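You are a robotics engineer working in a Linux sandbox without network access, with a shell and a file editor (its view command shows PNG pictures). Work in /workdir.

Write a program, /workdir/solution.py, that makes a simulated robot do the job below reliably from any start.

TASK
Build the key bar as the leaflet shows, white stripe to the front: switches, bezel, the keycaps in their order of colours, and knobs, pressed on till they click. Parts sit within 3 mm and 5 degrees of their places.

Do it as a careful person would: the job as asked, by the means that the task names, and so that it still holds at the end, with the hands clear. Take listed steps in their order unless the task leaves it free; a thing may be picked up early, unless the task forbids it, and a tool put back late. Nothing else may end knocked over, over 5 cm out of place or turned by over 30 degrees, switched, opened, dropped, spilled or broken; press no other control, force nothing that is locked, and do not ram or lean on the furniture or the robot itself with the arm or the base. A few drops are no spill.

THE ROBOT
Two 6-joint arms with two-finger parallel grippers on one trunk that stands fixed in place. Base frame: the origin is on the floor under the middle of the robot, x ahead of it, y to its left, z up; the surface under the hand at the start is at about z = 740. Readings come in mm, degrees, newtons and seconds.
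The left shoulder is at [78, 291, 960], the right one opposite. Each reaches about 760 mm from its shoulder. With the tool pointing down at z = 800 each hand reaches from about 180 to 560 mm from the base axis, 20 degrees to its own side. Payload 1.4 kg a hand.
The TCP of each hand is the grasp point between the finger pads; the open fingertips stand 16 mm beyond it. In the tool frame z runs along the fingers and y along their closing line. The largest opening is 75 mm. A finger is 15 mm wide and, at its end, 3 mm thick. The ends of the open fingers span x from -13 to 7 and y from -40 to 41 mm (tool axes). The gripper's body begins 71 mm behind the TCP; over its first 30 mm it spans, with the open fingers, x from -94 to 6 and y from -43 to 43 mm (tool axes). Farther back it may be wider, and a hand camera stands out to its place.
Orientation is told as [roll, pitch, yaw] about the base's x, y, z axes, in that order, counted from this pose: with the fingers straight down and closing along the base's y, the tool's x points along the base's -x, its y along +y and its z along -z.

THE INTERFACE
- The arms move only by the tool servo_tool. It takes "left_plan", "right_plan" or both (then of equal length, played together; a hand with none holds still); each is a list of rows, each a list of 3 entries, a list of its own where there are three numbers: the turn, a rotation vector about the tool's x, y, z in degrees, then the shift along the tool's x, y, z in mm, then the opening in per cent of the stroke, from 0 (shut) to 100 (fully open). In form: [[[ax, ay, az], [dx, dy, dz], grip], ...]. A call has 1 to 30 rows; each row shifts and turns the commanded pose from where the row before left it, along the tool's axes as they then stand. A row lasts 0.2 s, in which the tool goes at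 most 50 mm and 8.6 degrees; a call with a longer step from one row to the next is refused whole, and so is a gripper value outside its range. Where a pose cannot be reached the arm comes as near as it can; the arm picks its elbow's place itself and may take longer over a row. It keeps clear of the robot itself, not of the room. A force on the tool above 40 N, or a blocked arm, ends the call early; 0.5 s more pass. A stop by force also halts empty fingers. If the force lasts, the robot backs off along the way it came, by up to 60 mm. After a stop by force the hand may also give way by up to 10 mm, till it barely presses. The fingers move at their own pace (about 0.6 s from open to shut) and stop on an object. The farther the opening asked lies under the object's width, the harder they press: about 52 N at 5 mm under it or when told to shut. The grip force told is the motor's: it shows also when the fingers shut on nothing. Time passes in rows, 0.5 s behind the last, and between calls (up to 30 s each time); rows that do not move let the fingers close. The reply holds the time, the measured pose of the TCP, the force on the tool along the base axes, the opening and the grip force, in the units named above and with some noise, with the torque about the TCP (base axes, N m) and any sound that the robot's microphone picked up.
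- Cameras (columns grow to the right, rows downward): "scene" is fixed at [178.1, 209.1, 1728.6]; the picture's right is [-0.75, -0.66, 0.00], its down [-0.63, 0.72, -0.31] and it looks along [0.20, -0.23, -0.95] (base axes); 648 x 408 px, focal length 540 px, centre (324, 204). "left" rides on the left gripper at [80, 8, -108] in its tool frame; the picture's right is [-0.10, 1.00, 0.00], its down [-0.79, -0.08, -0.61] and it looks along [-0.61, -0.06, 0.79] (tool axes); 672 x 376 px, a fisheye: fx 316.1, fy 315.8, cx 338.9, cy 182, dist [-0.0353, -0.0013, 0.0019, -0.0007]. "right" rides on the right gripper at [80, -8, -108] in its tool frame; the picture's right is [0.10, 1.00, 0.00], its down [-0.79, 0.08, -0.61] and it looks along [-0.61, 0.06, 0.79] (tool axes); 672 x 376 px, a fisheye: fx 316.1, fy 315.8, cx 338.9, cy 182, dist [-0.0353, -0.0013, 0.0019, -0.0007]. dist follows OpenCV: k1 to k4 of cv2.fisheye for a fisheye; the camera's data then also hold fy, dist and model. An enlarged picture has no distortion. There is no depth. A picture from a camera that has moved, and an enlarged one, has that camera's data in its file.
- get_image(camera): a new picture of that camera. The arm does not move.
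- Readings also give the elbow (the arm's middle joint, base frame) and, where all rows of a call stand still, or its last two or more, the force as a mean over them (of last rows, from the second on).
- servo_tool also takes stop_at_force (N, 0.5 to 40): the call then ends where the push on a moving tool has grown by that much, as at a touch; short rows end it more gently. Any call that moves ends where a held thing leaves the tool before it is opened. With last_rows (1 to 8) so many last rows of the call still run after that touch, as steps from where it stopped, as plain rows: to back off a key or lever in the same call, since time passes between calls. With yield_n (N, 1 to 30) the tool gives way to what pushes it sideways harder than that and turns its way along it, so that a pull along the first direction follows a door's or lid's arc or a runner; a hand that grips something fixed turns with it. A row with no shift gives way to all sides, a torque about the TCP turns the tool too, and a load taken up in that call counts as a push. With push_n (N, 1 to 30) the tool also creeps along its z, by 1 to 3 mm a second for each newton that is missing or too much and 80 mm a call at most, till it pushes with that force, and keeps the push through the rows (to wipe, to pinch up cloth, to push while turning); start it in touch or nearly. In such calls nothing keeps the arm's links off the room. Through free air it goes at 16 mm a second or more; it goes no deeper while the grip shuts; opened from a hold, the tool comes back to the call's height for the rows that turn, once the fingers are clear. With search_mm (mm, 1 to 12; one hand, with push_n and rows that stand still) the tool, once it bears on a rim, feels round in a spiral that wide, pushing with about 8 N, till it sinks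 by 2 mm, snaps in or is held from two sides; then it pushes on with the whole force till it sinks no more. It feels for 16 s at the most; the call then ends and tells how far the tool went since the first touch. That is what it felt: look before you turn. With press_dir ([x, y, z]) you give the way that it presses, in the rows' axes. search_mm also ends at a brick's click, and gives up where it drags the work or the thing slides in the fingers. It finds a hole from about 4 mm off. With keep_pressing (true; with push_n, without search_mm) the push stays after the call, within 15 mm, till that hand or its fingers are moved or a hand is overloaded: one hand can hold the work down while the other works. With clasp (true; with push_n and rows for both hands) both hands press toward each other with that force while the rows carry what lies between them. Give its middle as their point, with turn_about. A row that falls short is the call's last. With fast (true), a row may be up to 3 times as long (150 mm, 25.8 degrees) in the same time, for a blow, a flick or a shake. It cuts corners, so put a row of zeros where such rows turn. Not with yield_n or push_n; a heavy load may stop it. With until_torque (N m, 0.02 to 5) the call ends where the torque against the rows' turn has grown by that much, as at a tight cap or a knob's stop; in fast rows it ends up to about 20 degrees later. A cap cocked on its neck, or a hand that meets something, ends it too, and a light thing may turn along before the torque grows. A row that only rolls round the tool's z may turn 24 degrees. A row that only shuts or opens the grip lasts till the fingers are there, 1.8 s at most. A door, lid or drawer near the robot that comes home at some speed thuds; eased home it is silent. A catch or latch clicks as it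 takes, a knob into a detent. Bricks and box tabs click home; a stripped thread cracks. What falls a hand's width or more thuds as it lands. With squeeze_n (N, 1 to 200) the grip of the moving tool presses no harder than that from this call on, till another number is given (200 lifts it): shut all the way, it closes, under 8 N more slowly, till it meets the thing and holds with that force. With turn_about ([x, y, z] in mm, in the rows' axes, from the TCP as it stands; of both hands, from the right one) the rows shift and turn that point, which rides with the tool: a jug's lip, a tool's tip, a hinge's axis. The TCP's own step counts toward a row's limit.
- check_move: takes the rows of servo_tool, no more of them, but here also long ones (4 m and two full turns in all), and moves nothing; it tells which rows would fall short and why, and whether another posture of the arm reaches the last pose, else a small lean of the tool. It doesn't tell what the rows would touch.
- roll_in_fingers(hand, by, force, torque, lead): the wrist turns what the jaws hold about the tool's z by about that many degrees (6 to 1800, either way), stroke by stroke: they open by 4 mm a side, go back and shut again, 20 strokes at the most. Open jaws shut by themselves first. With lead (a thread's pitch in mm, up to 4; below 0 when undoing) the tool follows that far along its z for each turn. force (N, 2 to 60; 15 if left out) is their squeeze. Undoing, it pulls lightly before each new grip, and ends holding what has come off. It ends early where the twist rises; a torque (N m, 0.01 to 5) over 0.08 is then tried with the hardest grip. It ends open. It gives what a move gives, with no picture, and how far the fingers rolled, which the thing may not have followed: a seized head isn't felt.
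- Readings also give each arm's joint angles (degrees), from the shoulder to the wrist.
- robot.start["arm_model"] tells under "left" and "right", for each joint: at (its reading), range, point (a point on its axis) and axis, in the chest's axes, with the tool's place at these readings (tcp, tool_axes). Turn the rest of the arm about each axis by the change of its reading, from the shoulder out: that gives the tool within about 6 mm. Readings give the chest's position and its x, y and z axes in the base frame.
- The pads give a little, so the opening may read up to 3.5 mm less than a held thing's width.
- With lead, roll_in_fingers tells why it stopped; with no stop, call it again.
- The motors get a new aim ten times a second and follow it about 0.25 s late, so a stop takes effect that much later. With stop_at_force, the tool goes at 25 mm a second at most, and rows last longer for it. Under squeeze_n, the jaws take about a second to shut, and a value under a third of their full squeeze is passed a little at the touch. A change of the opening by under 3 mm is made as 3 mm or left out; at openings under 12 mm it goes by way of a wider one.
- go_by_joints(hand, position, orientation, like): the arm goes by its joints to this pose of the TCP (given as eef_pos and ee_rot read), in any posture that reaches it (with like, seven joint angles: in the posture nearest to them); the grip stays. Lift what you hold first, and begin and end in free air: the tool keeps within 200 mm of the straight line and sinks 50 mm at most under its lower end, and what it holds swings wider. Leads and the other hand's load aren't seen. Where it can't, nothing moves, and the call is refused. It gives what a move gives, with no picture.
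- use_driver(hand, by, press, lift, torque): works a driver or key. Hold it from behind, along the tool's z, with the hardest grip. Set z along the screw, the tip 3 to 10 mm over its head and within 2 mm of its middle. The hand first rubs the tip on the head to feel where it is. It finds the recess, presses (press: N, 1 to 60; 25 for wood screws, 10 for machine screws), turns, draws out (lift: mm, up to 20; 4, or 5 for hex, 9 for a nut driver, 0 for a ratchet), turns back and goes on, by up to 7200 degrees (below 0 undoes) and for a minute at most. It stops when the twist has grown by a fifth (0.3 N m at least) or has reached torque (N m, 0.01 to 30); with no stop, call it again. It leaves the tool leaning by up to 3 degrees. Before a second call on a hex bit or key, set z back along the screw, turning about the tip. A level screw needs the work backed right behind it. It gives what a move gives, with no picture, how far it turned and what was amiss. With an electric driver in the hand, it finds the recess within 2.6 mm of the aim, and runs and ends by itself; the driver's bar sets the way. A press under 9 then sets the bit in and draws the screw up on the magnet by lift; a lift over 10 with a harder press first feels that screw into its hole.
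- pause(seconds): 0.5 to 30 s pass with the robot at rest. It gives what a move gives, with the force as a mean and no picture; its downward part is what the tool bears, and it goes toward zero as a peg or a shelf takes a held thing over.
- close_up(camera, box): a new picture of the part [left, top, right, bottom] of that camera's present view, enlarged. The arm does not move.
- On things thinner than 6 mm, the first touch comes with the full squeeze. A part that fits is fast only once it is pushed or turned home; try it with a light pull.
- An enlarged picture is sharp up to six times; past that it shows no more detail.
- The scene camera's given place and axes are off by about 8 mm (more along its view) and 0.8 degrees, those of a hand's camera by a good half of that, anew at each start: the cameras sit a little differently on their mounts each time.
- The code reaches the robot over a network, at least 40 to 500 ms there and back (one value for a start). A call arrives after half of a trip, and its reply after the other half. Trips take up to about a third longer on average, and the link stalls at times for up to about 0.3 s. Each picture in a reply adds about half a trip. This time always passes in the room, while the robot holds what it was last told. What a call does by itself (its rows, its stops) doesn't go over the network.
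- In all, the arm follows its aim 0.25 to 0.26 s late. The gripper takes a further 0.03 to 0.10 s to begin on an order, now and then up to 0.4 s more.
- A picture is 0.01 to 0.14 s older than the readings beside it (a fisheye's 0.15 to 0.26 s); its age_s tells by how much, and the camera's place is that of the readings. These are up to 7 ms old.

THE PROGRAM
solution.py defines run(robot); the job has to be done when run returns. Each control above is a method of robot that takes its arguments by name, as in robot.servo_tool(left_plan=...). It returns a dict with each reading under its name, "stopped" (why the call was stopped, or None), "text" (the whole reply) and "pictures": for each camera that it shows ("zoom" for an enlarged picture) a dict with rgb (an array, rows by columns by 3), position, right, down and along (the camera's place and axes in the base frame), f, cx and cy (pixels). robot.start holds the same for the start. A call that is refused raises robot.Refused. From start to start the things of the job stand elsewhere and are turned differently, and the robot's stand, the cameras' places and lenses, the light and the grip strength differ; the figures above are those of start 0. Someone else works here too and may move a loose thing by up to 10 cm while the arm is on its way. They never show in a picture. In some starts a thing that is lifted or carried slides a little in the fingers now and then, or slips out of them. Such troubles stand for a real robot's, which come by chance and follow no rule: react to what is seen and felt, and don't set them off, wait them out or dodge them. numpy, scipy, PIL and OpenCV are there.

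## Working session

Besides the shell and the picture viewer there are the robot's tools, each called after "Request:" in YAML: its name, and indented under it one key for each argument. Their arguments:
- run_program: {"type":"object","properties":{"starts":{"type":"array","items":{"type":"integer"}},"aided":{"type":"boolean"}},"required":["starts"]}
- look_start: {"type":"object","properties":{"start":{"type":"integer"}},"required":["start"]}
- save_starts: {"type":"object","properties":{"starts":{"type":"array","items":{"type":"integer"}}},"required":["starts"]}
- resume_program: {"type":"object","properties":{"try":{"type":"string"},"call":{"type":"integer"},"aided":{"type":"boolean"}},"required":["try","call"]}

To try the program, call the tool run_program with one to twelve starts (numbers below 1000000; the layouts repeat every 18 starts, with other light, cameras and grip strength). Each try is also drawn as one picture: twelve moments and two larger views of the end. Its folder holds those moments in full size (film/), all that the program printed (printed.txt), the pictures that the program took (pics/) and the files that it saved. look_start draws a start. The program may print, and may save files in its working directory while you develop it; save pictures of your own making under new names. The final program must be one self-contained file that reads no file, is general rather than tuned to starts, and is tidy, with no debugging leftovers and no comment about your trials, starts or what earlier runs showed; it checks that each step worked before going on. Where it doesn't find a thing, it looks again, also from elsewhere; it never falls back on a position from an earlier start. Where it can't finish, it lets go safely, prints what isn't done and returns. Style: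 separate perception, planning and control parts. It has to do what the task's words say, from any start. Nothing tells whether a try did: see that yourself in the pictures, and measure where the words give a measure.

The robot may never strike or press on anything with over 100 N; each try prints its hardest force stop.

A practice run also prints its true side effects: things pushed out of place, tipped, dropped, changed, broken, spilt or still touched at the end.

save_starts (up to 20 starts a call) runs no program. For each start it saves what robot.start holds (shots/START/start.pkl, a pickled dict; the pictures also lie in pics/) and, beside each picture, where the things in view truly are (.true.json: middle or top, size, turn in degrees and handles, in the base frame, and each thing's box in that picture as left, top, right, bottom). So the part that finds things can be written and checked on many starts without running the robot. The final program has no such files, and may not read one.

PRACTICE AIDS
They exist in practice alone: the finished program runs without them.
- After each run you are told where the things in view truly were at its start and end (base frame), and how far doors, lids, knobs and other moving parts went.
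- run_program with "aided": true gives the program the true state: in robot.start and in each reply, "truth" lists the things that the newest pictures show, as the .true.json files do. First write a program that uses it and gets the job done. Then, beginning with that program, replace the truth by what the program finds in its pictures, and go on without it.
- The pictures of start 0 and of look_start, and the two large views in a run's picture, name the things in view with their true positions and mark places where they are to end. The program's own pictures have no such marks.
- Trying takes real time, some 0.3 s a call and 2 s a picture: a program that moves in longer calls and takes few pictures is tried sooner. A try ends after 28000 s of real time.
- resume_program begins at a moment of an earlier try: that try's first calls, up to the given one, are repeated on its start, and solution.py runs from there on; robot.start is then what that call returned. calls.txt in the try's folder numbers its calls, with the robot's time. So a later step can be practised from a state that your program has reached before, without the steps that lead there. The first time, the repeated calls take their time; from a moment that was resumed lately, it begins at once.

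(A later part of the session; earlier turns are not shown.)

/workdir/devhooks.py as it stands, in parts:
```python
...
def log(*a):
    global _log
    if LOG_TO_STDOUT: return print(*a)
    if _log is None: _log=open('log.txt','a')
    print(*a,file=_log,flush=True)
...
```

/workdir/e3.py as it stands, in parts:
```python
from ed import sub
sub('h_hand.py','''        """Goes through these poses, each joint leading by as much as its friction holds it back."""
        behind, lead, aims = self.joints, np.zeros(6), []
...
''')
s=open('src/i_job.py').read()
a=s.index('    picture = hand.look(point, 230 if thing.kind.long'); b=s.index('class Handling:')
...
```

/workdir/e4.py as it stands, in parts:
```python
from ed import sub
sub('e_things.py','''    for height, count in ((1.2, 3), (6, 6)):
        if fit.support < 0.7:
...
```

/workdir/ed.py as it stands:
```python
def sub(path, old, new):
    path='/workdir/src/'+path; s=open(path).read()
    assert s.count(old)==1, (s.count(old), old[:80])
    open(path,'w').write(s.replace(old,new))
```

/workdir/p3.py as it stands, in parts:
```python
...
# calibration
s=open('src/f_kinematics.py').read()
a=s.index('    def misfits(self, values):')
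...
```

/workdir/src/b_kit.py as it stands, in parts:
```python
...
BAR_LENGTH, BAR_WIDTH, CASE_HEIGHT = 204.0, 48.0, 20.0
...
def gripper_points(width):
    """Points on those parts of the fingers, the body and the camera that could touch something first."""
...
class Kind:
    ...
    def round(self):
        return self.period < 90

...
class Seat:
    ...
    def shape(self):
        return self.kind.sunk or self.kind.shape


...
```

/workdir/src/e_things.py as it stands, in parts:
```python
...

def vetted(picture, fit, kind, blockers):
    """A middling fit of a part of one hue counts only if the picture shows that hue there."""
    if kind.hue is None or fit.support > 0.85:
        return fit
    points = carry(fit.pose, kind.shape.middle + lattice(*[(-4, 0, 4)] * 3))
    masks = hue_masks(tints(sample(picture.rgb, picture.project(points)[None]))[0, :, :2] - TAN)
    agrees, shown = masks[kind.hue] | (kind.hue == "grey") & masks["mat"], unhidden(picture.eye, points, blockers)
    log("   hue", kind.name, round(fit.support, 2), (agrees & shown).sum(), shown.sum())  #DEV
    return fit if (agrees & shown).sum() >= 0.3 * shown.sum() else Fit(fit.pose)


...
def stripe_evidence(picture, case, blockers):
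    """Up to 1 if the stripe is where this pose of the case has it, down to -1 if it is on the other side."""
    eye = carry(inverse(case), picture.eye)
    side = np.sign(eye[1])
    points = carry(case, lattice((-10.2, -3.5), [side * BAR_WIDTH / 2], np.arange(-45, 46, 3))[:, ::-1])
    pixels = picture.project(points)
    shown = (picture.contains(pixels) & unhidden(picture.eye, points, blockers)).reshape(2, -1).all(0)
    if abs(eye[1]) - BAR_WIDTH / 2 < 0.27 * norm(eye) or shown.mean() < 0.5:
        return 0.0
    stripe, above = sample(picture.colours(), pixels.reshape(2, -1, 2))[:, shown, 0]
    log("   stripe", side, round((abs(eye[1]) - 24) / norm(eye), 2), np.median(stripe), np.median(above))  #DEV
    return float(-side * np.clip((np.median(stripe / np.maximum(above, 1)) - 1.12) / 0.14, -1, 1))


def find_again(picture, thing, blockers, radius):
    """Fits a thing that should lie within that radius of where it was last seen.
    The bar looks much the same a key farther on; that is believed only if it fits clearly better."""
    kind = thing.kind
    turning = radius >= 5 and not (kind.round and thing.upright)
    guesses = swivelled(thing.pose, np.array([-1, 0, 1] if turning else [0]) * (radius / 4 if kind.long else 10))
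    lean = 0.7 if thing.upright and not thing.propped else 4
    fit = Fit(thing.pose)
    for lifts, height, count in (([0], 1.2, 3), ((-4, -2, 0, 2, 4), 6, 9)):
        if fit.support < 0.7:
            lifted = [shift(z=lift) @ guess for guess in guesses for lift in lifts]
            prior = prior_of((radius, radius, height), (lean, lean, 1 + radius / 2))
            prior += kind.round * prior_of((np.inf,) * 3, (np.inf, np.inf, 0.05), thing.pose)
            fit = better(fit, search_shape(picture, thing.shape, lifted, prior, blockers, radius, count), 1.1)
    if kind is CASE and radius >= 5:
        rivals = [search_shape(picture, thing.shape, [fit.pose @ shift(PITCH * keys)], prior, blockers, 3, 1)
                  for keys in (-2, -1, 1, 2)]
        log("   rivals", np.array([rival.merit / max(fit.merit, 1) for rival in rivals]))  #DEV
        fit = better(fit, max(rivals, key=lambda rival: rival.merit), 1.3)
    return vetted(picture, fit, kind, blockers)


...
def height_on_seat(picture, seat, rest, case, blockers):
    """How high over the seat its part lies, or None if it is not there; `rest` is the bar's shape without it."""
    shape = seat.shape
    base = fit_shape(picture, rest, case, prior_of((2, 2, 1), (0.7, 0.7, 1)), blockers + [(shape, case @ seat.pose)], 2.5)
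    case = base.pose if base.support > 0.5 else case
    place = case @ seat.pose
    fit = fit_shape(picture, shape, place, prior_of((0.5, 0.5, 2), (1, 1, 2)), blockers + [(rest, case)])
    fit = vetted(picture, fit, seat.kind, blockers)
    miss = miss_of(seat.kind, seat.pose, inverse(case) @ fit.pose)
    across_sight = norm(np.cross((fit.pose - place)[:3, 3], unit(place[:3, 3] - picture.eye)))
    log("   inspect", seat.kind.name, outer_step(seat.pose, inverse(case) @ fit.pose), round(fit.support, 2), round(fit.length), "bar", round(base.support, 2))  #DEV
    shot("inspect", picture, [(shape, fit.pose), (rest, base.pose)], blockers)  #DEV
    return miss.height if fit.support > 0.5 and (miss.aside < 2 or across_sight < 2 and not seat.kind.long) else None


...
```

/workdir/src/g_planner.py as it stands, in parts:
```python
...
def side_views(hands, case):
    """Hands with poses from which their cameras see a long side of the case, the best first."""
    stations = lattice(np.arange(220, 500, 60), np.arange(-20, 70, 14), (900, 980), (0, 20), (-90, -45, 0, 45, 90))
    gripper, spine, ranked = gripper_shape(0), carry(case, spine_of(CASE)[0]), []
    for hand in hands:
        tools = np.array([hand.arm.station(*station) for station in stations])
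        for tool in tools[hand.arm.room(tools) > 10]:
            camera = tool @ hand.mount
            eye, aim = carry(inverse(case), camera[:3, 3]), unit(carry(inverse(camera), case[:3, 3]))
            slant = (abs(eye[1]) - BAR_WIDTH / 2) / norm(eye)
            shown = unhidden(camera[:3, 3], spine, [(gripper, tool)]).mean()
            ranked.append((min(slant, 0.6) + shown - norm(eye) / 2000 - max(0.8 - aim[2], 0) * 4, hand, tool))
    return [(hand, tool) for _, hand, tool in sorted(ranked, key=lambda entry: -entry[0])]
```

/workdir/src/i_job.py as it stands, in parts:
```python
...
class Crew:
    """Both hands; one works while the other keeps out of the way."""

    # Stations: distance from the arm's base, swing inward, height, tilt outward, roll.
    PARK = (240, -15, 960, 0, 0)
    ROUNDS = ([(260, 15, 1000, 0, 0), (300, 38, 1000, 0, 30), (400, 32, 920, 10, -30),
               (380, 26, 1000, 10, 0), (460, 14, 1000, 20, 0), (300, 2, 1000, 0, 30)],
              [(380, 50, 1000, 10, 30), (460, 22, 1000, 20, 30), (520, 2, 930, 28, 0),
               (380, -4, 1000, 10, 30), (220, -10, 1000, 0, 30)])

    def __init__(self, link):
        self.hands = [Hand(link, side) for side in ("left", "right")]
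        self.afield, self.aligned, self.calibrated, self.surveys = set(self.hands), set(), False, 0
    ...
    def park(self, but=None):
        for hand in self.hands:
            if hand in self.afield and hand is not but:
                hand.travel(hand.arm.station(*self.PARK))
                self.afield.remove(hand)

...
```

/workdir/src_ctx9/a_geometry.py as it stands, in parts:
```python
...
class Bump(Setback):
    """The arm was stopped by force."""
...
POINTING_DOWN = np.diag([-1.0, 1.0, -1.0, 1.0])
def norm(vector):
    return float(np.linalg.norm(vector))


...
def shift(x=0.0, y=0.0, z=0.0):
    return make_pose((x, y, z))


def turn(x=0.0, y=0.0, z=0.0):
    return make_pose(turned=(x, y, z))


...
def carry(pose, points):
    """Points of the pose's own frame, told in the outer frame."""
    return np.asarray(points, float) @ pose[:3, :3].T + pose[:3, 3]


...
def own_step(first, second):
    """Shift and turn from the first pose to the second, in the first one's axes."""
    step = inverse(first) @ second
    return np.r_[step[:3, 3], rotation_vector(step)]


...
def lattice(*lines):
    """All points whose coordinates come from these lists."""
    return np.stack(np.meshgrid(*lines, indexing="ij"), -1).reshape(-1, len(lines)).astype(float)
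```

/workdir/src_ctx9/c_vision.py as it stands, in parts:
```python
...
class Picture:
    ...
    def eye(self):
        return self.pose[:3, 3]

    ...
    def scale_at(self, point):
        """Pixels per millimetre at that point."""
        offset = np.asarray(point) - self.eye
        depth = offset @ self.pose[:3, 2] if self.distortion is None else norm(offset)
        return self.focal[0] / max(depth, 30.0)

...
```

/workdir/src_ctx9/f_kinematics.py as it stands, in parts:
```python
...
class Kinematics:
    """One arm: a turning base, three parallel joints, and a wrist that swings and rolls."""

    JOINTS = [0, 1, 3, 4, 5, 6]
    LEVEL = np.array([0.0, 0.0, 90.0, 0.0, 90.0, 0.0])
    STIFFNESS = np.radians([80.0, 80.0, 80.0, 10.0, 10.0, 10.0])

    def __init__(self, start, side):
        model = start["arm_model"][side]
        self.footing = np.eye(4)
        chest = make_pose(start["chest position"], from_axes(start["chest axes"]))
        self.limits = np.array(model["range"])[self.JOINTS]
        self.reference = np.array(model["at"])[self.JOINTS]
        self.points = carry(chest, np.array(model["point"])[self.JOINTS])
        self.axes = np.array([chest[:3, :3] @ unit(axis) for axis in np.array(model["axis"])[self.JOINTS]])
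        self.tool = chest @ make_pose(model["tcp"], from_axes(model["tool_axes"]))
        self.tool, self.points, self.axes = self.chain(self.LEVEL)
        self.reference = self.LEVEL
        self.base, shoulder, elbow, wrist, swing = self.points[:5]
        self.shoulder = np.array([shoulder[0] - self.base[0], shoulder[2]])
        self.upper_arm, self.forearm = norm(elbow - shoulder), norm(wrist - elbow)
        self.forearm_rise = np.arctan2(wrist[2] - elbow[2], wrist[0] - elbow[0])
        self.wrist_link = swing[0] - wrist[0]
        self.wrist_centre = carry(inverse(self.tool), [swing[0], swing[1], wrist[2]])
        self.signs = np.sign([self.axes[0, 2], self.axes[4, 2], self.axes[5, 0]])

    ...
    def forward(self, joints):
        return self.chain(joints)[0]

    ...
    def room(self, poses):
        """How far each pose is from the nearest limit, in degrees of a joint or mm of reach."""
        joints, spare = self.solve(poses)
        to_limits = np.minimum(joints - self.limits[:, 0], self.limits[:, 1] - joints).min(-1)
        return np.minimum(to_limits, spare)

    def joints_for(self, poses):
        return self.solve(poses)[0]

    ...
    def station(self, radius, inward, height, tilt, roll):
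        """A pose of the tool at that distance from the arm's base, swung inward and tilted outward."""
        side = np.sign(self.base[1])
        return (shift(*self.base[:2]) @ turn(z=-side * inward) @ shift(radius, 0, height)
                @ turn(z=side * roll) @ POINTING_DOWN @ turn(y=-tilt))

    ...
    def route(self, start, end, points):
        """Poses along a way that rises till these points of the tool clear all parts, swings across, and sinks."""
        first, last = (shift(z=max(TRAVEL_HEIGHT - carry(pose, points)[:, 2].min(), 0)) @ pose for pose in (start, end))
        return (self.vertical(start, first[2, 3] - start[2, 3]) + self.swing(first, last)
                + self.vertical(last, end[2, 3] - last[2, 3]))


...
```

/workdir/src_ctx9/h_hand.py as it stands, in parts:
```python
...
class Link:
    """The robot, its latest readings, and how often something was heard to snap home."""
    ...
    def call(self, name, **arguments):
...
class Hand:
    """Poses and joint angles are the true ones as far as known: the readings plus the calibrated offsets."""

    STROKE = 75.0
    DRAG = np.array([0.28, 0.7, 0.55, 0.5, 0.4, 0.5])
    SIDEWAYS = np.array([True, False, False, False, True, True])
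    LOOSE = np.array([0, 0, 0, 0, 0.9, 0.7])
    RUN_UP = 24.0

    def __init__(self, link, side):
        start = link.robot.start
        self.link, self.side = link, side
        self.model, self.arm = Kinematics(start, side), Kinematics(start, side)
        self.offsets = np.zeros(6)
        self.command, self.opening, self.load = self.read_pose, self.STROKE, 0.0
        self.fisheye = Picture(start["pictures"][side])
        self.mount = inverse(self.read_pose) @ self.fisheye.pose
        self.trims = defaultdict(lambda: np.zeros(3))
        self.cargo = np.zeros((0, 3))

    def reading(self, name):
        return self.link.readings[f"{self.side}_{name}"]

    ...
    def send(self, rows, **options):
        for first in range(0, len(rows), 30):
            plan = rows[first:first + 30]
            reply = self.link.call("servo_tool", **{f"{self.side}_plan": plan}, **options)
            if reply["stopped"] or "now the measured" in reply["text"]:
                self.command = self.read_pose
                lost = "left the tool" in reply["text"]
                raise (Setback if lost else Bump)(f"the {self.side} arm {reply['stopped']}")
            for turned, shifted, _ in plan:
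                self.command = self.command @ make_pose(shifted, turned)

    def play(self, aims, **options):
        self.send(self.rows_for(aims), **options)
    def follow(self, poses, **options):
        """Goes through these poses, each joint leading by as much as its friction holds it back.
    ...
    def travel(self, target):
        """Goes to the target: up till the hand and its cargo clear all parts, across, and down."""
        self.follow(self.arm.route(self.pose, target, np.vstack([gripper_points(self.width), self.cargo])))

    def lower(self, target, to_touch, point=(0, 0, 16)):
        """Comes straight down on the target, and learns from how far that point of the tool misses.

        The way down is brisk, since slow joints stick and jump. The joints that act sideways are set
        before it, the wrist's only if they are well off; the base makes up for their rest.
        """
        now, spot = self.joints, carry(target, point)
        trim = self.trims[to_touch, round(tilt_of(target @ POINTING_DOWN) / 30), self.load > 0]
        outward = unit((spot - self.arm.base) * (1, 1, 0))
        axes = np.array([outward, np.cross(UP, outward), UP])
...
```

View /workdir/view/a.png

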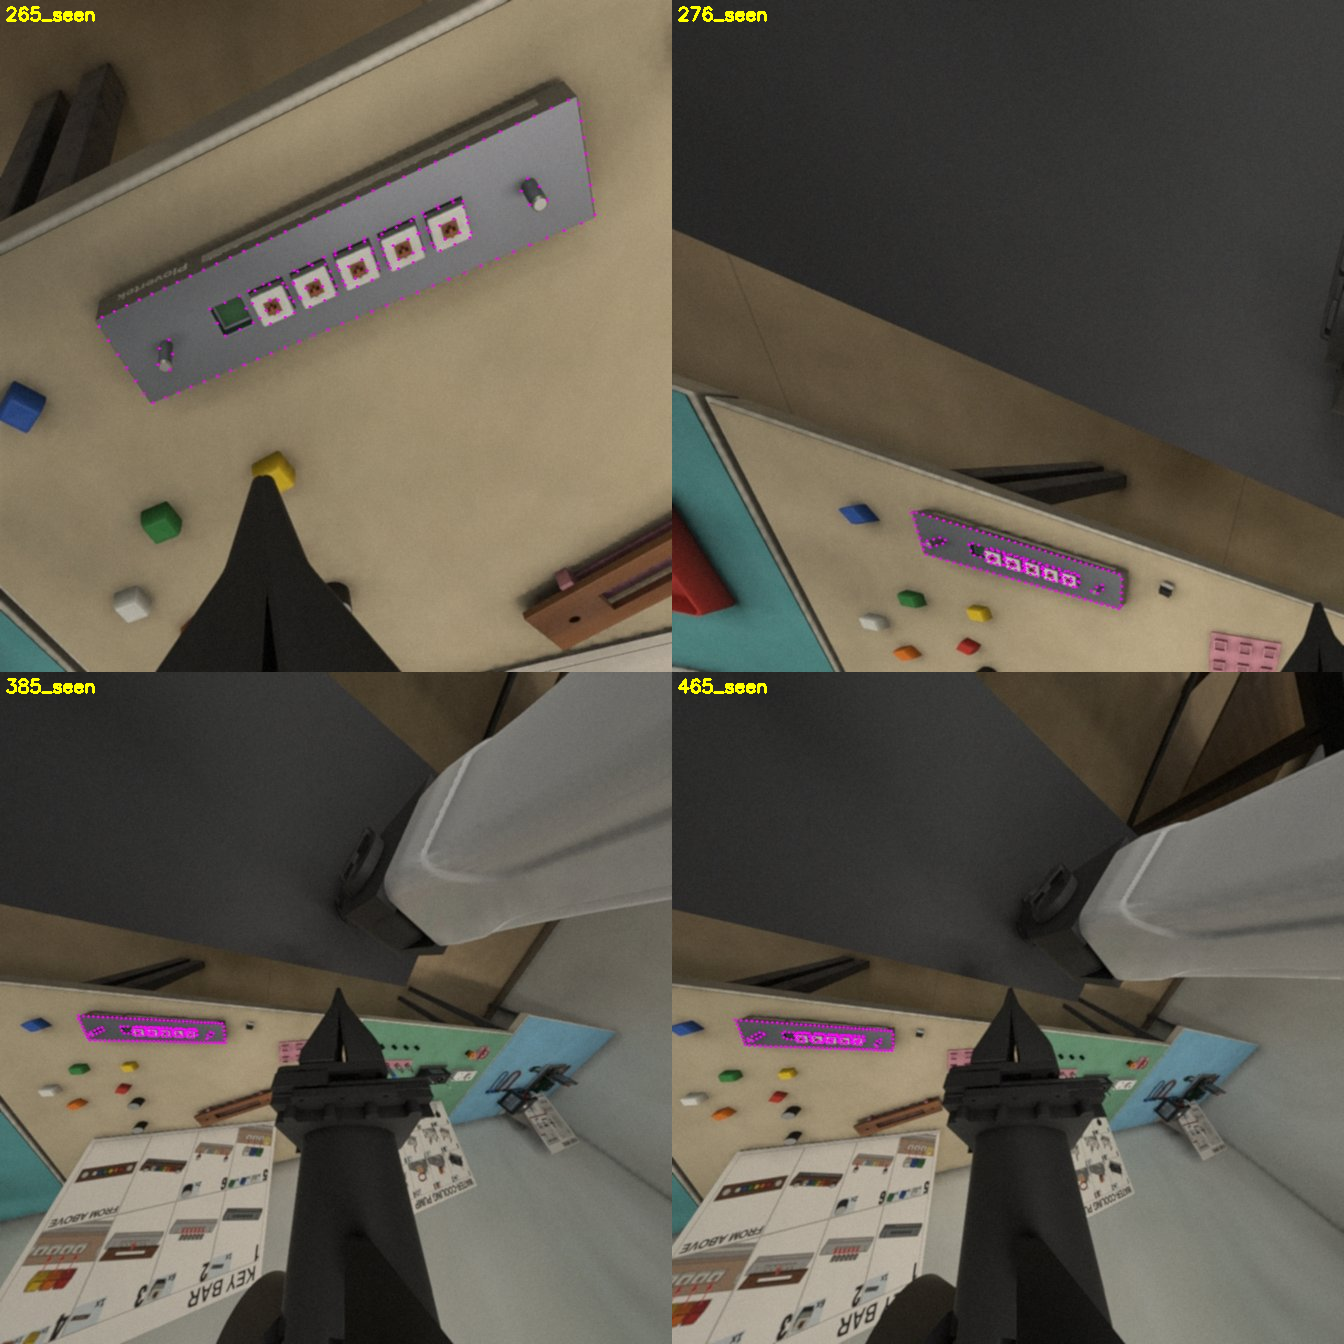

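```bash
cd /workdir && for d in runs/044_start*; do grep -B3 'EMPTY' $d/log.txt | grep -v '^--' | awk -v d=$d '/inspect .*\[/{l=$0} /> .*_inspect/{s=$2} /EMPTY/{print d, s, l, $0}' | sed 's/  */ /g; s/runs.044_//' ; done | sort -k4,4 | cut -c1-150; grep -h '   hue' runs/044_start*/log.txt | sort | head -70 | tr '\n' ';' | sed 's/  */ /g; s/ hue//g; s/keycap//g'
```

```text
start19 300_inspect inspect blue keycap [ 0.02 -0.65 1.51 -0.07 -0.04 -0.09] 0.0 0 bar 0.73 EMPTY None
start25 239_inspect inspect blue keycap [-0.24 -0.98 -1.07 0.36 -0.13 -0.1 ] 0.0 0 bar 0.75 EMPTY None
start26 286_inspect inspect blue keycap [-0.28 -0.13 -2.79 0.38 -0.16 0.68] 0.0 0 bar 0.48 EMPTY None
start29 236_inspect inspect blue keycap [ 0.79 0.92 10. 2.67 0.44 -0.12] 0.0 0 bar 0.52 EMPTY None
start32 245_inspect inspect blue keycap [ 0.49 1.05 10.26 2.16 0.47 -0.07] 0.0 0 bar 0.67 EMPTY None
start33 222_inspect inspect blue keycap [-0.34 -0.94 -1.67 -0.36 -0.17 0.19] 0.0 0 bar 0.61 EMPTY None
start34 296_inspect inspect blue keycap [-0.27 -0.85 -1.02 -0.22 -0.13 0.31] 0.0 0 bar 0.56 EMPTY None
start19 334_inspect inspect knob [-0.07 0.21 0.51 0.24 0.44 -0.52] 0.78 118 bar 0.99 EMPTY None
start25 285_inspect inspect knob [-0.67 0.21 0.51 -0.46 -1.96 0.41] 0.79 119 bar 0.76 EMPTY None
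start26 342_inspect inspect knob [-0.13 0.15 0.4 0.13 -0.31 -0.66] 0.8 121 bar 0.89 EMPTY None
start29 269_inspect inspect knob [ 0.5 0.73 0.77 0.99 -0.9 -0.43] 0.79 120 bar 0.86 EMPTY None
start32 291_inspect inspect knob [-0.2 0.25 0.04 0.58 0.32 0.06] 0.75 114 bar 0.95 EMPTY None
start33 254_inspect inspect knob [ 0.09 -0.15 0.18 -0.39 -0.39 -0.1 ] 0.76 115 bar 0.92 EMPTY None
start34 334_inspect inspect knob [ 0.14 -0.45 0.05 -0.74 -0.39 0.57] 0.68 112 bar 0.96 EMPTY None
start19 269_inspect inspect orange keycap [ 0.28 -1.22 -1.56 -0.06 0.05 0.45] 0.0 0 bar 0.69 EMPTY None
start25 184_inspect inspect orange keycap [-0.22 -0.7 -0.93 0.29 -0.03 -0.26] 0.0 0 bar 0.47 EMPTY None
start29 203_inspect inspect orange keycap [ 0.3 -1.14 -1.5 -0.02 0.06 -0.08] 0.0 0 bar 0.58 EMPTY None
start32 213_inspect inspect orange keycap [ 0.28 -1.09 -1.5 0.15 0.05 -0.47] 0.0 0 bar 0.76 EMPTY None
start33 191_inspect inspect orange keycap [-0.06 -0.59 -0.09 0.31 0.08 -3.69] 0.0 0 bar 0.56 EMPTY None
start34 207_inspect inspect orange keycap [-0.2 -0.7 0.17 -0.74 0.02 -5.66] 0.0 0 bar 0.65 EMPTY None
start19 180_inspect inspect switch [-0.7 -0.52 1.24 -1.17 -1.32 -0.32] 0.39 57 bar 0.8 EMPTY None
start19 218_inspect inspect switch [ 0.32 0.69 -0.53 0.14 0.04 0.28] 0.33 37 bar 0.77 EMPTY None
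start25 091_inspect inspect switch [ 1.9 0.36 6.56 -0.55 0.4 0.38] 0.44 61 bar 0.66 EMPTY None
start25 126_inspect inspect switch [ 0.44 0.67 -0.13 0.65 -0.03 -0.01] 0.38 47 bar 0.81 EMPTY None
start26 133_inspect inspect switch [ 0.36 0.65 -0. 0.41 0.3 0.88] 0.44 48 bar 0.84 EMPTY None
start26 165_inspect inspect switch [ 0.54 0.61 -0.78 0.19 0.3 0.29] 0.45 50 bar 0.78 EMPTY None
start29 114_inspect inspect switch [-0.12 -0.58 1.36 1.13 -0.45 0.65] 0.4 56 bar 0.74 EMPTY None
start29 153_inspect inspect switch [-0.39 -0.61 1.05 1.2 -0.71 0.76] 0.38 54 bar 0.79 EMPTY None
start31 150_inspect inspect switch [ 0.22 -0.53 0.38 0.56 0.25 0.34] 0.41 59 bar 0.82 EMPTY None
start31 196_inspect inspect switch [-0.01 -0.5 -0.03 -0.22 -0.08 -0.05] 0.34 43 bar 0.81 EMPTY None
start32 137_inspect inspect switch [ 0.44 -0.47 -0.1 0.2 0.74 -0.01] 0.4 58 bar 0.78 EMPTY None
start32 167_inspect inspect switch [-1.04 0.63 1.47 -0.02 0.3 -0.02] 0.33 45 bar 0.69 EMPTY None
start33 112_inspect inspect switch [ 0.66 -0.5 -0.44 -0.09 1.09 -0.19] 0.41 60 bar 0.79 EMPTY None
start33 145_inspect inspect switch [-0.02 -0.49 -0.31 0.18 0.01 -0.11] 0.34 44 bar 0.81 EMPTY None
start34 122_inspect inspect switch [-0.49 -0.58 0.94 -0.36 -1.09 -0.36] 0.39 57 bar 0.82 EMPTY None
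start34 152_inspect inspect switch [ 0.04 0.63 -0.39 0.51 0.07 0.54] 0.3 38 bar 0.84 EMPTY None
start19 310_inspect inspect white keycap [ 1.59 0.77 9.47 2.87 0.68 -0.49] 0.64 49 bar 0.69 EMPTY 9.473202375666029
start25 251_inspect inspect white keycap [-0.46 -0.86 -4.02 0.34 -0.13 0.1 ] 0.35 17 bar 0.65 EMPTY None
start26 303_inspect inspect white keycap [-0.18 -0.36 0.82 -0.23 -0.03 0.39] 0.22 20 bar 0.62 EMPTY None
start29 248_inspect inspect white keycap [ 2.45 0.97 2.92 2.79 0.67 -0.38] 0.66 50 bar 0.51 EMPTY 2.923803821164052
start32 263_inspect inspect white keycap [ 1.39 0.72 9.08 2.5 0.61 -0.71] 0.64 49 bar 0.69 EMPTY 9.07899414033002
start33 234_inspect inspect white keycap [ 3.87 0.9 5.89 4.46 1.33 -0.47] 0.66 50 bar 0.57 EMPTY 5.887091306425441
start34 306_inspect inspect white keycap [ 1.81 0.88 7.81 3.01 0.53 -0.3 ] 0.63 49 bar 0.6 EMPTY 7.813547610740807
 blue  0.25 0 27; blue  0.32 0 27; blue  0.34 0 27; blue  0.36 0 27; blue  0.37 0 27; blue  0.47 0 27; blue  0.47 0 27; green  0.0 0 27; green  0.0 0 27; orange  0.08 0 27; orange  0.13 0 27; orange  0.13 0 27; orange  0.19 0 27; orange  0.27 0 27; orange  0.35 0 27; orange  0.77 25 27; white  0.22 20 27; white  0.35 13 27; white  0.63 20 27; white  0.64 20 27; white  0.64 21 27; white  0.66 22 27; white  0.66 24 27; white  0.7 27 27; white  0.75 27 27; white  0.76 27 27; white  0.84 27 27;
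```

```bash
cd /workdir && python3 mont.py view/a.png 3 0.66 runs/044_start19/310_inspect.jpg runs/044_start29/248_inspect.jpg runs/044_start33/234_inspect.jpg $(for s in 19 29 33; do grep -A1 'inspect white' runs/044_start$s/log.txt | grep '>' | sed -n 2p | awk -v s=$s '{print "runs/044_start" s "/" $2 ".jpg"}'; done); grep -h 'inspect white' runs/04[34]_start*/log.txt | sed 's/  */ /g'; cat src/b_kit.py | sed -n 95,247p
```

```text
 inspect white keycap [0.62 0.27 1.14 0.98 0.39 0.44] 0.93 74 bar 0.63
 inspect white keycap [-0.6 0.16 1.19 0.18 -0.24 0.32] 0.99 57 bar 0.96
 inspect white keycap [ 1.11 0.18 0.75 0.28 0.6 -0.38] 0.9 78 bar 0.73
 inspect white keycap [ 0.81 0.21 1.28 0.65 0.1 -0.06] 0.8 66 bar 0.81
 inspect white keycap [ 0.5 0.2 0.76 0.93 0.07 -0.54] 0.91 73 bar 0.76
 inspect white keycap [ 0.47 0.1 0.8 0.2 0.41 -0.4 ] 0.94 75 bar 0.87
 inspect white keycap [ 0.51 -0.06 0.83 -0.68 0.27 -0.21] 0.91 73 bar 0.65
 inspect white keycap [-0.38 -0.08 0.93 -0.38 -0.32 0.18] 0.98 57 bar 0.93
 inspect white keycap [ 0.74 0.21 0.49 0.55 0.62 -0.17] 0.88 72 bar 0.72
 inspect white keycap [ 0.57 0.21 0.83 1.12 0.24 -0.07] 0.89 71 bar 0.81
 inspect white keycap [ 0.67 0.1 0.4 0.47 0.76 -0.65] 0.92 75 bar 0.7
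 inspect white keycap [ 0.36 0.04 0.49 -0.03 -0.04 -0.57] 0.91 73 bar 0.89
 inspect white keycap [ 0.79 0.38 1.02 2. 0.35 -1.25] 0.92 76 bar 0.67
 inspect white keycap [ 0.99 0.19 1.37 0.3 -0.68 -0.64] 0.85 69 bar 0.89
 inspect white keycap [ 1.59 0.77 9.47 2.87 0.68 -0.49] 0.64 49 bar 0.69
 inspect white keycap [ 0.16 -0. 0.34 0.05 0.51 0.33] 0.93 76 bar 0.8
 inspect white keycap [ 0.37 0.07 0.68 -0.02 0.38 0.41] 0.92 73 bar 0.92
 inspect white keycap [-0.46 -0.86 -4.02 0.34 -0.13 0.1 ] 0.35 17 bar 0.65
 inspect white keycap [-0.45 0.16 0.78 0.68 -0.53 -0.1 ] 0.99 58 bar 0.92
 inspect white keycap [-0.46 0.15 0.88 0.68 -0.42 -0.07] 0.95 55 bar 0.92
 inspect white keycap [-0.18 -0.36 0.82 -0.23 -0.03 0.39] 0.22 20 bar 0.62
 inspect white keycap [-0.48 0.2 0.93 1.01 -0.36 0.75] 0.84 50 bar 0.91
 inspect white keycap [-0.43 -0.03 0.94 -0.45 -0.32 0.5 ] 0.76 44 bar 0.92
 inspect white keycap [ 2.45 0.97 2.92 2.79 0.67 -0.38] 0.66 50 bar 0.51
 inspect white keycap [0.21 0.16 0.5 1.22 0.51 0.48] 0.93 76 bar 0.75
 inspect white keycap [ 1.12 0.24 1.72 -0.25 -0.81 0.67] 0.88 72 bar 0.84
 inspect white keycap [ 1.39 0.72 9.08 2.5 0.61 -0.71] 0.64 49 bar 0.69
 inspect white keycap [ 0.26 -0.03 0.41 -0.05 0.55 -1.83] 0.95 78 bar 0.78
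 inspect white keycap [ 0.09 -0.02 0.32 -0.12 0.56 -1.63] 0.97 76 bar 0.9
 inspect white keycap [ 3.87 0.9 5.89 4.46 1.33 -0.47] 0.66 50 bar 0.57
 inspect white keycap [0.67 0.15 0.5 0.35 0.62 0.11] 0.93 78 bar 0.79
 inspect white keycap [ 0.76 0.14 0.91 0.39 -1.08 0.2 ] 0.9 75 bar 0.86
 inspect white keycap [ 1.81 0.88 7.81 3.01 0.53 -0.3 ] 0.63 49 bar 0.6
 inspect white keycap [ 0.69 0.24 0.41 0.97 0.83 -0.35] 0.92 75 bar 0.73
 inspect white keycap [ 0.97 0.2 0.96 0.53 -0.14 -0.14] 0.92 74 bar 0.8
    for side in (-1, 1):
        shape.add_body([rectangle(43.4, BAR_WIDTH, z, side * 80.3) for z in faces])
        shape.add_body([rectangle(BAR_LENGTH, 13.75, z) + (0, side * 17.125, 0) for z in faces])
    return shape


def switch_shape(sunk):
    """Origin: under the middle of the flange. Sunk in a tray or socket, its base does not show."""
    housing = ((14.55, 0.86, 1.7), (14.55, 0.86, 5.8), (14.15, 0.66, 6.28), (13.15, 0.26, 6.48))
    base = ((12.6, 0.8, -4.6), (13.8, 0.8, -3.6), (13.8, 0.8, 0.3))
    shape = Shape().add_body([rounded_square(*level) for level in housing], (-0.7, 0.4, 0.5) if sunk else ANY_CHANGE)
    shape.add_body([rectangle(15.55, 15.55, z) for z in (0.3, 1.7)], (1, 0, 0))
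    shape.add_line(rectangle(6.45, 6.45, 6.58), (0.7, -0.5, -0.5), facing=UP)
    shape.add_body([rectangle(*arm, z) for arm in ((4, 1.2), (1.2, 4)) for z in (6.48, 10)])
    return shape if sunk else shape.add_body([rounded_square(*level) for level in base], (1, 0, 0))


def cap_shape(cue):
    """Origin: the middle of the underside."""
    levels = ((18.12, 1.48, 0), (17.92, 1.48, 5.14), (17.15, 1.44, 9.25), (15.7, 1.41, 12.34), (14.16, 1.0, 13.21))
    return Shape().add_body([rounded_square(*level) for level in levels], cue)


def knob_shape():
    """Origin: the middle of the underside."""
    shape = Shape().add_body([circle(10.93, z, count=40) for z in (0, 15.9)], (1, 0, 0.3))
    return shape.add_line(circle(10.4, 16.4, count=40), (-1, 0, 0), facing=UP)


def gripper_shape(width):
    """In the tool's frame, with the fingers that far apart."""
    outline = [(-36.1, 0, -20), (-4, 0, 16), (7, 0, 16), (7, 2.4, 16.25), (7, 3, 15), (7, 7.65, -11), (7, 15.6, -30)]
    waist = [(7, 0, -11), (7, 7.65, -11), (-28, 0, -11), (-28, 7.65, -11)]
    tip = [(-4, 0, 16), (7, 0, 16), (7, 3, 16), (-4, 3, 16)]
    root = [(7, 0, -56), (7, 27, -56), (-85, 0, -45), (-85, 27, -56)]
    shape = Shape().add_body([rectangle(105, 150, z, -45) for z in (-56, -140)])
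    for side in (-1, 1):
        edge, lower, upper = ((np.array(points) + (0, width / 2, 0)) * (1, side, 1)
                              for points in (outline, tip + waist, waist + root))
        shape.add_line(edge[::-side], (1, 0, 0), closed=False).add_body([lower]).add_body([upper])
    return shape


def gripper_points(width):
    """Points on those parts of the fingers, the body and the camera that could touch something first."""
    depths = np.array([16, 12, 8, 3, -3, -11, -20, -30])
    backs, thicknesses = -4 - (16 - depths) * 0.89, np.interp(-depths, (-16, 11, 30), (3, 7.65, 15.6))
    finger = np.vstack([lattice(np.linspace(back, 7, 3), (width / 2, width / 2 + thickness), [depth])
                        for depth, back, thickness in zip(depths, backs, thicknesses)])
    body = lattice((-94, -75, -55), np.linspace(-45, 45, 7), [-65])
    camera = carry(shift(80, 0, -108) @ turn(y=-37.6), lattice((-12, 12), (-22, -8, 8, 22), (-24, 0)))
    return np.vstack([finger, finger * (1, -1, 1), body, camera])


@dataclass
class Hold:
    """A pair of faces to grip: where along x, at which turns about z, how wide, and between which heights.
    A final hold also serves to put the part in its place. The fingers open wider by the play.
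    A finger in a slot keeps to the camera's side by the leeway, and may land that much aside and deeper."""
    x: float
    turns: tuple
    width: float
    heights: tuple
    final: bool = True
    play: float = 13.0
    cost: float = 0.0
    leeway: float = 0.0


@dataclass(eq=False)
class Kind:
    """A kind of part.

    It looks the same after each period of a turn about z, and can also lie tipped by the given angles.
    Over its seat it comes to rest at the height `perch` if it misses, is safely in below `entry` and within
    `snug` of the bar's midline, and waits to be pressed home at `proud`.
    It may look otherwise `on_holder` and when it is `sunk` in its seat, and may have one `hue` all over.
    """
    name: str
    shape: Shape
    period: float
    holds: list
    tipped: tuple = ()
    perch: float = 0.0
    entry: float = 0.0
    proud: float = 0.0
    snug: float = 2.2
    on_holder: Shape = None
    sunk: Shape = None
    hue: str = None

    @property
    def long(self):
        return self.period == 180

    @property
    def round(self):
        return self.period < 90

    @property
    def askew(self):
        """Turns that cover the ways in which it can lie propped on something."""
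        if self.long:
            return [turn(x=roll) for roll in (-30, -15, 15, 30)] + [turn(y=pitch) for pitch in (-7, 7)]
        spins = [0] if self.round else (-30, 0, 30)
        return [turn(y=tip) @ turn(z=spin) for tip in range(25, 170, 23) for spin in spins]

    def shape_on(self, support):
        return self.on_holder if self.on_holder and support > TABLE + 1 else self.shape


QUARTERS = (0, 90, 180, 270)
CASE = Kind("case", case_shape(False), 180,
            [Hold(x, (0, 180), BAR_WIDTH, (-14, 0), x == 0, cost=abs(x) / 50) for x in (0, -25, 25)]
            + [Hold(x, (90, 270), 6, (3, 16), False, cost=0.5) for x in SHAFTS])
BEZEL = Kind("bezel", bezel_shape((0.3, -1, -0.2), 5.3), 180,
             [Hold(0, (0, 180), BAR_WIDTH, (1.5, 6))]
             + [Hold(x, (90, 270), 43.4, (0.8, 6), False, cost=0.5, leeway=3.5) for x in (-80.3, 80.3)],
             perch=17, entry=15, proud=1.2, on_holder=bezel_shape(ANY_CHANGE, 6))
SWITCH = Kind("switch", switch_shape(False), 90, [Hold(0, QUARTERS, 14.55, (2.8, 6.5))], (78, 97, 143),
              perch=5, entry=3.6, proud=1.3, on_holder=switch_shape(True), sunk=switch_shape(True))
KNOB = Kind("knob", knob_shape(), 15, [Hold(0, tuple(range(0, 360, 15)), 21.8, (5, 15))], (90, 180),
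            perch=10.3, entry=8.5, proud=1.5)
CAPS = {colour: Kind(f"{colour} keycap", cap_shape(cue), 90, [Hold(0, QUARTERS, 18, (2.5, 8))], (95, 180),
                     perch=3.9, entry=2.6, proud=1.3, snug=0.6, hue=colour.replace("white", "grey"))
        for colour, cue in CAP_CUES.items()}


@dataclass(eq=False)
class Seat:
    """The place of one part, in the case's frame."""
    kind: Kind
    pose: np.ndarray

    @property
    def shape(self):
        return self.kind.sunk or self.kind.shape


# The leaflet's steps; with the stripe to the front, the keycaps run from left to right.
SEATS = ([Seat(SWITCH, shift(x)) for x in SOCKETS] + [Seat(BEZEL, shift())]
         + [Seat(cap, shift(x, 0, 6.6)) for cap, x in zip(CAPS.values(), SOCKETS)]
         + [Seat(KNOB, shift(x, 0, 6.7)) for x in SHAFTS])


def bar_shape(seats):
    """The case with parts on these seats; a switch under its keycap does not show."""
    shape = case_shape(any(seat.kind is BEZEL for seat in seats))
    capped = [seat.pose[0, 3] for seat in seats if seat.kind in CAPS.values()]
    for seat in seats:
        if not (seat.kind is SWITCH and seat.pose[0, 3] in capped):
            shape.add_shape(seat.shape, seat.pose)
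    return shape
```

View /workdir/view/a.png

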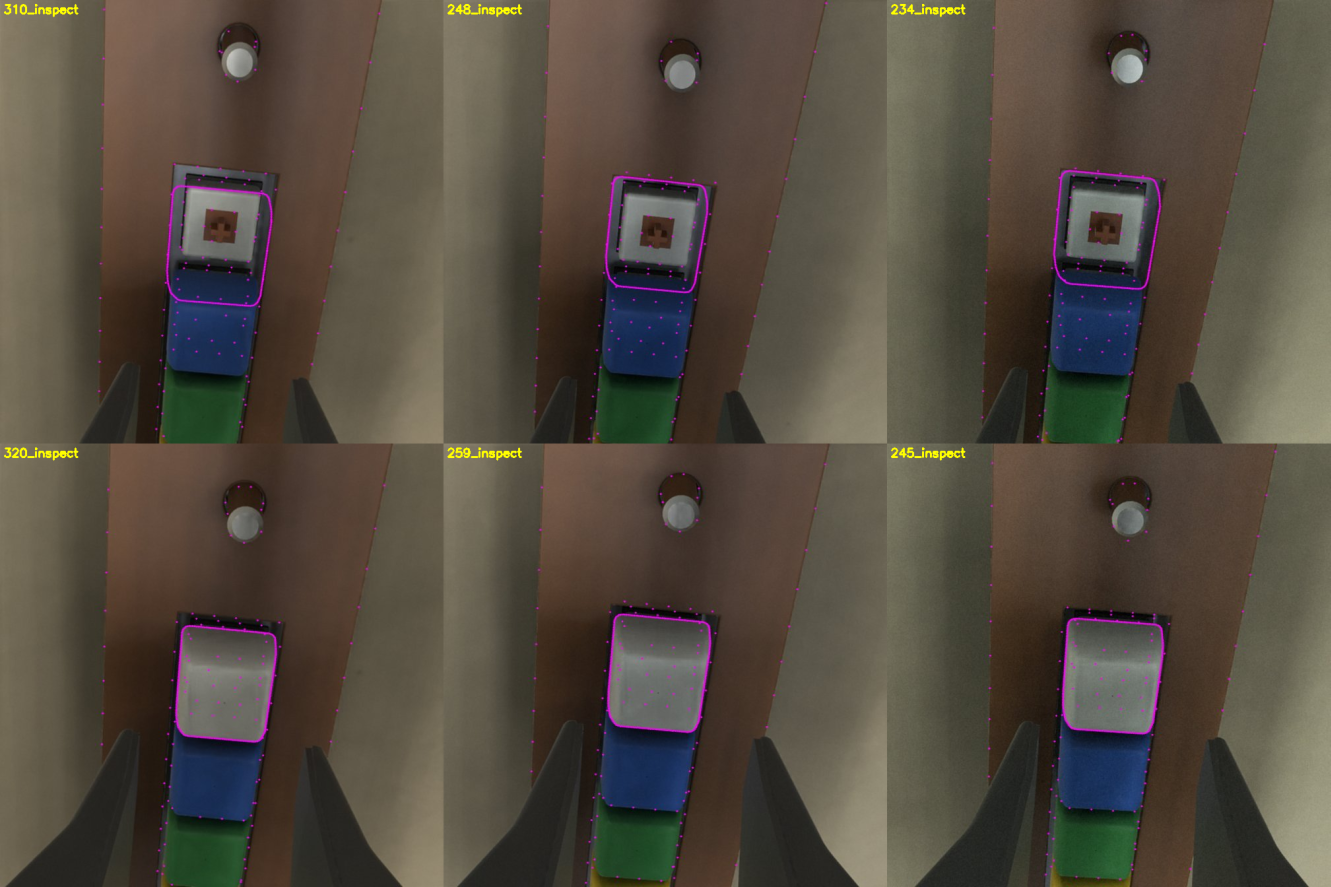

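```bash
cd /workdir && cp -r src src_ctx10 && cat > p11.py <<'E'
from ed import sub
sub('f_kinematics.py','''    STIFFNESS = np.radians([80.0, 80.0, 80.0, 10.0, 10.0, 10.0])
''','''    STIFFNESS = np.radians([80.0, 80.0, 80.0, 10.0, 10.0, 10.0])
    MOST_INWARD = 70.0
''')
sub('f_kinematics.py','''    """One arm: a turning base, three parallel joints, and a wrist that swings and rolls."""
''','''    """One arm: a turning base, three parallel joints, and a wrist that swings and rolls.
    The base turns inward only so far that the arm stays clear of the robot's body."""
''')
sub('f_kinematics.py','''        self.limits = np.array(model["range"])[self.JOINTS]
''','''        self.limits = np.array(model["range"])[self.JOINTS]
        self.limits[0, 1] = self.MOST_INWARD
''')
sub('h_hand.py','''    """Poses and joint angles are the true ones as far as known: the readings plus the calibrated offsets."""
''','''    """Poses and joint angles are the true ones as far as known: the readings plus the calibrated offsets.
    The hand is `astray` if a row fell short, which leaves the commanded pose only roughly known."""
''')
sub('h_hand.py','''        self.cargo = np.zeros((0, 3))
''','''        self.cargo, self.astray = np.zeros((0, 3)), False
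''')
sub('h_hand.py','''            if reply["stopped"] or "now the measured" in reply["text"]:
                self.command = self.read_pose
                lost = "left the tool" in reply["text"]
                raise (Setback if lost else Bump)(f"the {self.side} arm {reply['stopped']}")
''','''            if reply["stopped"] or "now the measured" in reply["text"]:
                self.command, self.astray = self.read_pose, False
                lost = "left the tool" in reply["text"]
                raise (Setback if lost else Bump)(f"the {self.side} arm {reply['stopped']}")
            if "out of reach" in reply["text"]:
                self.command, self.astray = self.read_pose, True
                raise Bump(f"the {self.side} arm fell short")
''')
sub('h_hand.py','''        self.follow(self.arm.route(self.pose, target, np.vstack([gripper_points(self.width), self.cargo])))
''','''        self.follow(self.arm.route(self.pose, target, np.vstack([gripper_points(self.width), self.cargo])))
        if self.astray:
            self.restate_command()

    def restate_command(self):
        """Makes the commanded pose what it is taken to be."""
        self.astray = False
        angles = Rotation.from_matrix((self.command @ POINTING_DOWN)[:3, :3]).as_euler("xyz", degrees=True)
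        self.link.call("go_by_joints", hand=self.side, position=self.command[:3, 3].tolist(),
                       orientation=angles.tolist(), like=list(self.reading("joint angles")))
''')
sub('e_things.py','''def vetted(picture, fit, kind, blockers):
    """A middling fit of a part of one hue counts only if the picture shows that hue there."""
    if kind.hue is None or fit.support > 0.85:
        return fit
    points = carry(fit.pose, kind.shape.middle + lattice(*[(-4, 0, 4)] * 3))
''','''def vetted(picture, fit, kind, points, blockers):
    """A middling fit of a part of one hue counts only if the picture shows that hue at these points."""
    if kind.hue is None or fit.support > 0.85:
        return fit
''')
sub('e_things.py','''    return vetted(picture, fit, kind, blockers)
''','''    return vetted(picture, fit, kind, carry(fit.pose, kind.shape.middle + lattice(*[(-4, 0, 4)] * 3)), blockers)
''')
sub('e_things.py','''    fit = vetted(picture, fit, seat.kind, blockers)
''','''    fit = vetted(picture, fit, seat.kind, carry(place, lattice((-2, 0, 2), (-2, 0, 2), [0])), blockers)
''')
sub('e_things.py','''fit.support > 0.5 and (miss.aside''','''fit.support > 0.56 and (miss.aside''')
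sub('e_things.py','''    if abs(eye[1]) - BAR_WIDTH / 2 < 0.27 * norm(eye) or shown.mean() < 0.5:
        return 0.0
''','''    slant = (abs(eye[1]) - BAR_WIDTH / 2) / norm(eye)
    if slant < 0.27 or slant * picture.scale_at(case[:3, 3]) < 0.45 or shown.mean() < 0.5:
        return 0.0
''')
sub('e_things.py','''    log("   stripe", side, round((abs(eye[1]) - 24) / norm(eye), 2), np.median(stripe), np.median(above))  #DEV
    return float(-side * np.clip((np.median(stripe / np.maximum(above, 1)) - 1.12) / 0.14, -1, 1))
''','''    log("   stripe", side, round(slant, 2), np.median(stripe), np.median(above), slant * picture.scale_at(case[:3, 3]))  #DEV
    return float(-side * np.interp(np.median(stripe / np.maximum(above, 1)), (1.01, 1.05, 1.15, 1.28), (-1, 0, 0, 1)))
''')
sub('i_job.py','PARK = (240, -15, 960, 0, 0)','PARK = (240, -30, 970, 0, 0)')
E
python3 p11.py; grep -n 'POINTING_DOWN =' -A1 src/*.py; grep -n 'class Setback' -A14 src/*.py; grep -n 'def scale_at' -A8 src/c_vision.py
cat > x_reach.py <<'E'
def run(robot):
    link=Link(robot); crew=Crew(link); crew.park(); rng=np.random.default_rng(1)
    for hand in crew.hands:
        hand.travel(hand.arm.station(360,20,900,0,0)); j0=hand.model.joints_for(hand.command); n=0; bad=0
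        while n<170:
            tilt=rng.uniform(0,57); az=rng.uniform(0,360); kind=rng.integers(3)
            lean=turn(y=-tilt) if kind<2 else turn(y=tilt*0.75)
            T=shift(rng.uniform(255,730),rng.uniform(-420,420),752)@turn(z=az)@POINTING_DOWN@lean
            if hand.arm.room(T)<0: continue
            if carry(T,gripper_points(30))[:,2].min()<728: continue
            n+=1; j=hand.arm.joints_for(T); rows=[]; c=hand.command
            for s in np.linspace(0,1,13)[1:]:
                p=hand.model.forward(j0+s*(j-j0)); st=own_step(c,p); rows.append([st[3:].tolist(),st[:3].tolist(),40]); c=p
            try: t=robot.check_move(**{hand.side+'_plan':rows})['text']
            except robot.Refused as e: t='REFUSED '+str(e)
            log(hand.side,T[:3,3].round(),j.round(),'OK' if 'every row' in t else t[:170]); bad+='every row' not in t
        print(hand.side,bad,'of',n)
        crew.afield.add(hand); crew.park()
    R=crew.hands[1]
    R.travel(R.arm.station(380,26,950,10,0))
    s=own_step(R.command,R.arm.station(700,26,950,10,0))/10
    try: R.send([[s[3:].tolist(),s[:3].tolist(),50]]*10)
    except Setback as e: print('caught',e)
    R.travel(R.arm.station(380,26,950,10,0)); print(R.astray,R.read_joints-R.model.joints_for(R.command))
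    for st in [(300,38,1000,0,30),(380,26,950,10,0),(460,14,1000,20,0),(380,26,950,10,0)]:
        R.travel(R.arm.station(*st)); print('then',R.read_joints-R.model.joints_for(R.command))
E
python3 build.py x_reach.py
```

```text
src/a_geometry.py:35:POINTING_DOWN = np.diag([-1.0, 1.0, -1.0, 1.0])
src/a_geometry.py-36-
src/a_geometry.py:18:class Setback(Exception):
src/a_geometry.py-19-    """A step did not work; it may be tried again."""
src/a_geometry.py-20-
src/a_geometry.py-21-
src/a_geometry.py-22-class Bump(Setback):
src/a_geometry.py-23-    """The arm was stopped by force."""
src/a_geometry.py-24-
src/a_geometry.py-25-
src/a_geometry.py-26-class Replan(Setback):
src/a_geometry.py-27-    """A thing lies otherwise than was planned for, but it is known where."""
src/a_geometry.py-28-
src/a_geometry.py-29-
src/a_geometry.py-30-# ======================================================================================
src/a_geometry.py-31-# Geometry (mm and degrees; a pose is a 4 x 4 matrix)
src/a_geometry.py-32-# ======================================================================================
43:    def scale_at(self, point):
44-        """Pixels per millimetre at that point."""
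45-        offset = np.asarray(point) - self.eye
46-        depth = offset @ self.pose[:3, 2] if self.distortion is None else norm(offset)
47-        return self.focal[0] / max(depth, 30.0)
48-
49-    def contains(self, pixels, margin=3):
50-        inside = ((pixels > margin) & (pixels < self.size - margin)).all(-1)
51-        if self.distortion is not None:
2526 lines
```

Request:
run_program:
  starts: [0]

```text
start 0: the program ran to its end; ended at 75 s after 354 calls; force stops 0; side effects: none; picture: runs/046_start0/film.png
truly, at the start (base frame, mm): key bar case middle [389.0, 25.0, 758.0], turned -47.0 degrees; wooden bezel middle [574.0, 166.0, 756.0], turned -97.0 degrees; key switch middle [377.0, 280.0, 755.0], turned -116.0 degrees; key switch middle [361.0, 248.0, 755.0], turned -116.0 degrees; key switch middle [346.0, 216.0, 755.0], turned -116.0 degrees; key switch middle [411.0, 264.0, 755.0], turned -116.0 degrees; key switch middle [395.0, 232.0, 755.0], turned -116.0 degrees; key switch middle [380.0, 199.0, 755.0], turned -116.0 degrees; red keycap middle [464.0, -169.0, 746.0], turned -122.0 degrees; orange keycap middle [317.0, -228.0, 746.0], turned 87.0 degrees; yellow keycap middle [536.0, -155.0, 746.0], turned -117.0 degrees; green keycap middle [425.0, -92.0, 746.0], turned -96.0 degrees; blue keycap middle [330.0, -147.0, 746.0], turned -76.0 degrees; white keycap middle [381.0, -238.0, 746.0], turned -57.0 degrees; black volume knob middle [597.0, -71.0, 748.0], turned -78.0 degrees; black volume knob middle [581.0, -190.0, 748.0], turned -119.0 degrees
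truly, at the end (base frame, mm): key bar case middle [389.0, 25.0, 758.0], turned -47.0 degrees; wooden bezel middle [574.0, 166.0, 756.0], turned -97.0 degrees; key switch middle [377.0, 280.0, 755.0], turned -116.0 degrees; key switch middle [361.0, 248.0, 755.0], turned -116.0 degrees; key switch middle [346.0, 216.0, 755.0], turned -116.0 degrees; key switch middle [411.0, 264.0, 755.0], turned -116.0 degrees; key switch middle [395.0, 232.0, 755.0], turned -116.0 degrees; key switch middle [380.0, 199.0, 755.0], turned -116.0 degrees; red keycap middle [464.0, -169.0, 746.0], turned -122.0 degrees; orange keycap middle [317.0, -228.0, 746.0], turned 87.0 degrees; yellow keycap middle [536.0, -155.0, 746.0], turned -117.0 degrees; green keycap middle [425.0, -92.0, 746.0], turned -96.0 degrees; blue keycap middle [330.0, -147.0, 746.0], turned -76.0 degrees; white keycap middle [381.0, -238.0, 746.0], turned -57.0 degrees; black volume knob middle [597.0, -71.0, 748.0], turned -78.0 degrees; black volume knob middle [581.0, -190.0, 748.0], turned -119.0 degrees
left 4 of 170
right 3 of 170
caught the right arm fell short
False [ 0.16  0.89 -0.54  0.6  -0.19  0.34]
then [-0.47  1.11 -0.81 -0.38  0.27 -0.39]
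then [ 0.17 -0.45  0.37  0.44  0.5   0.49]
then [ 0.18 -0.12 -0.74 -0.09  0.23 -0.21]
then [-0.11  1.06 -0.46  0.45  0.16 -0.03]
```

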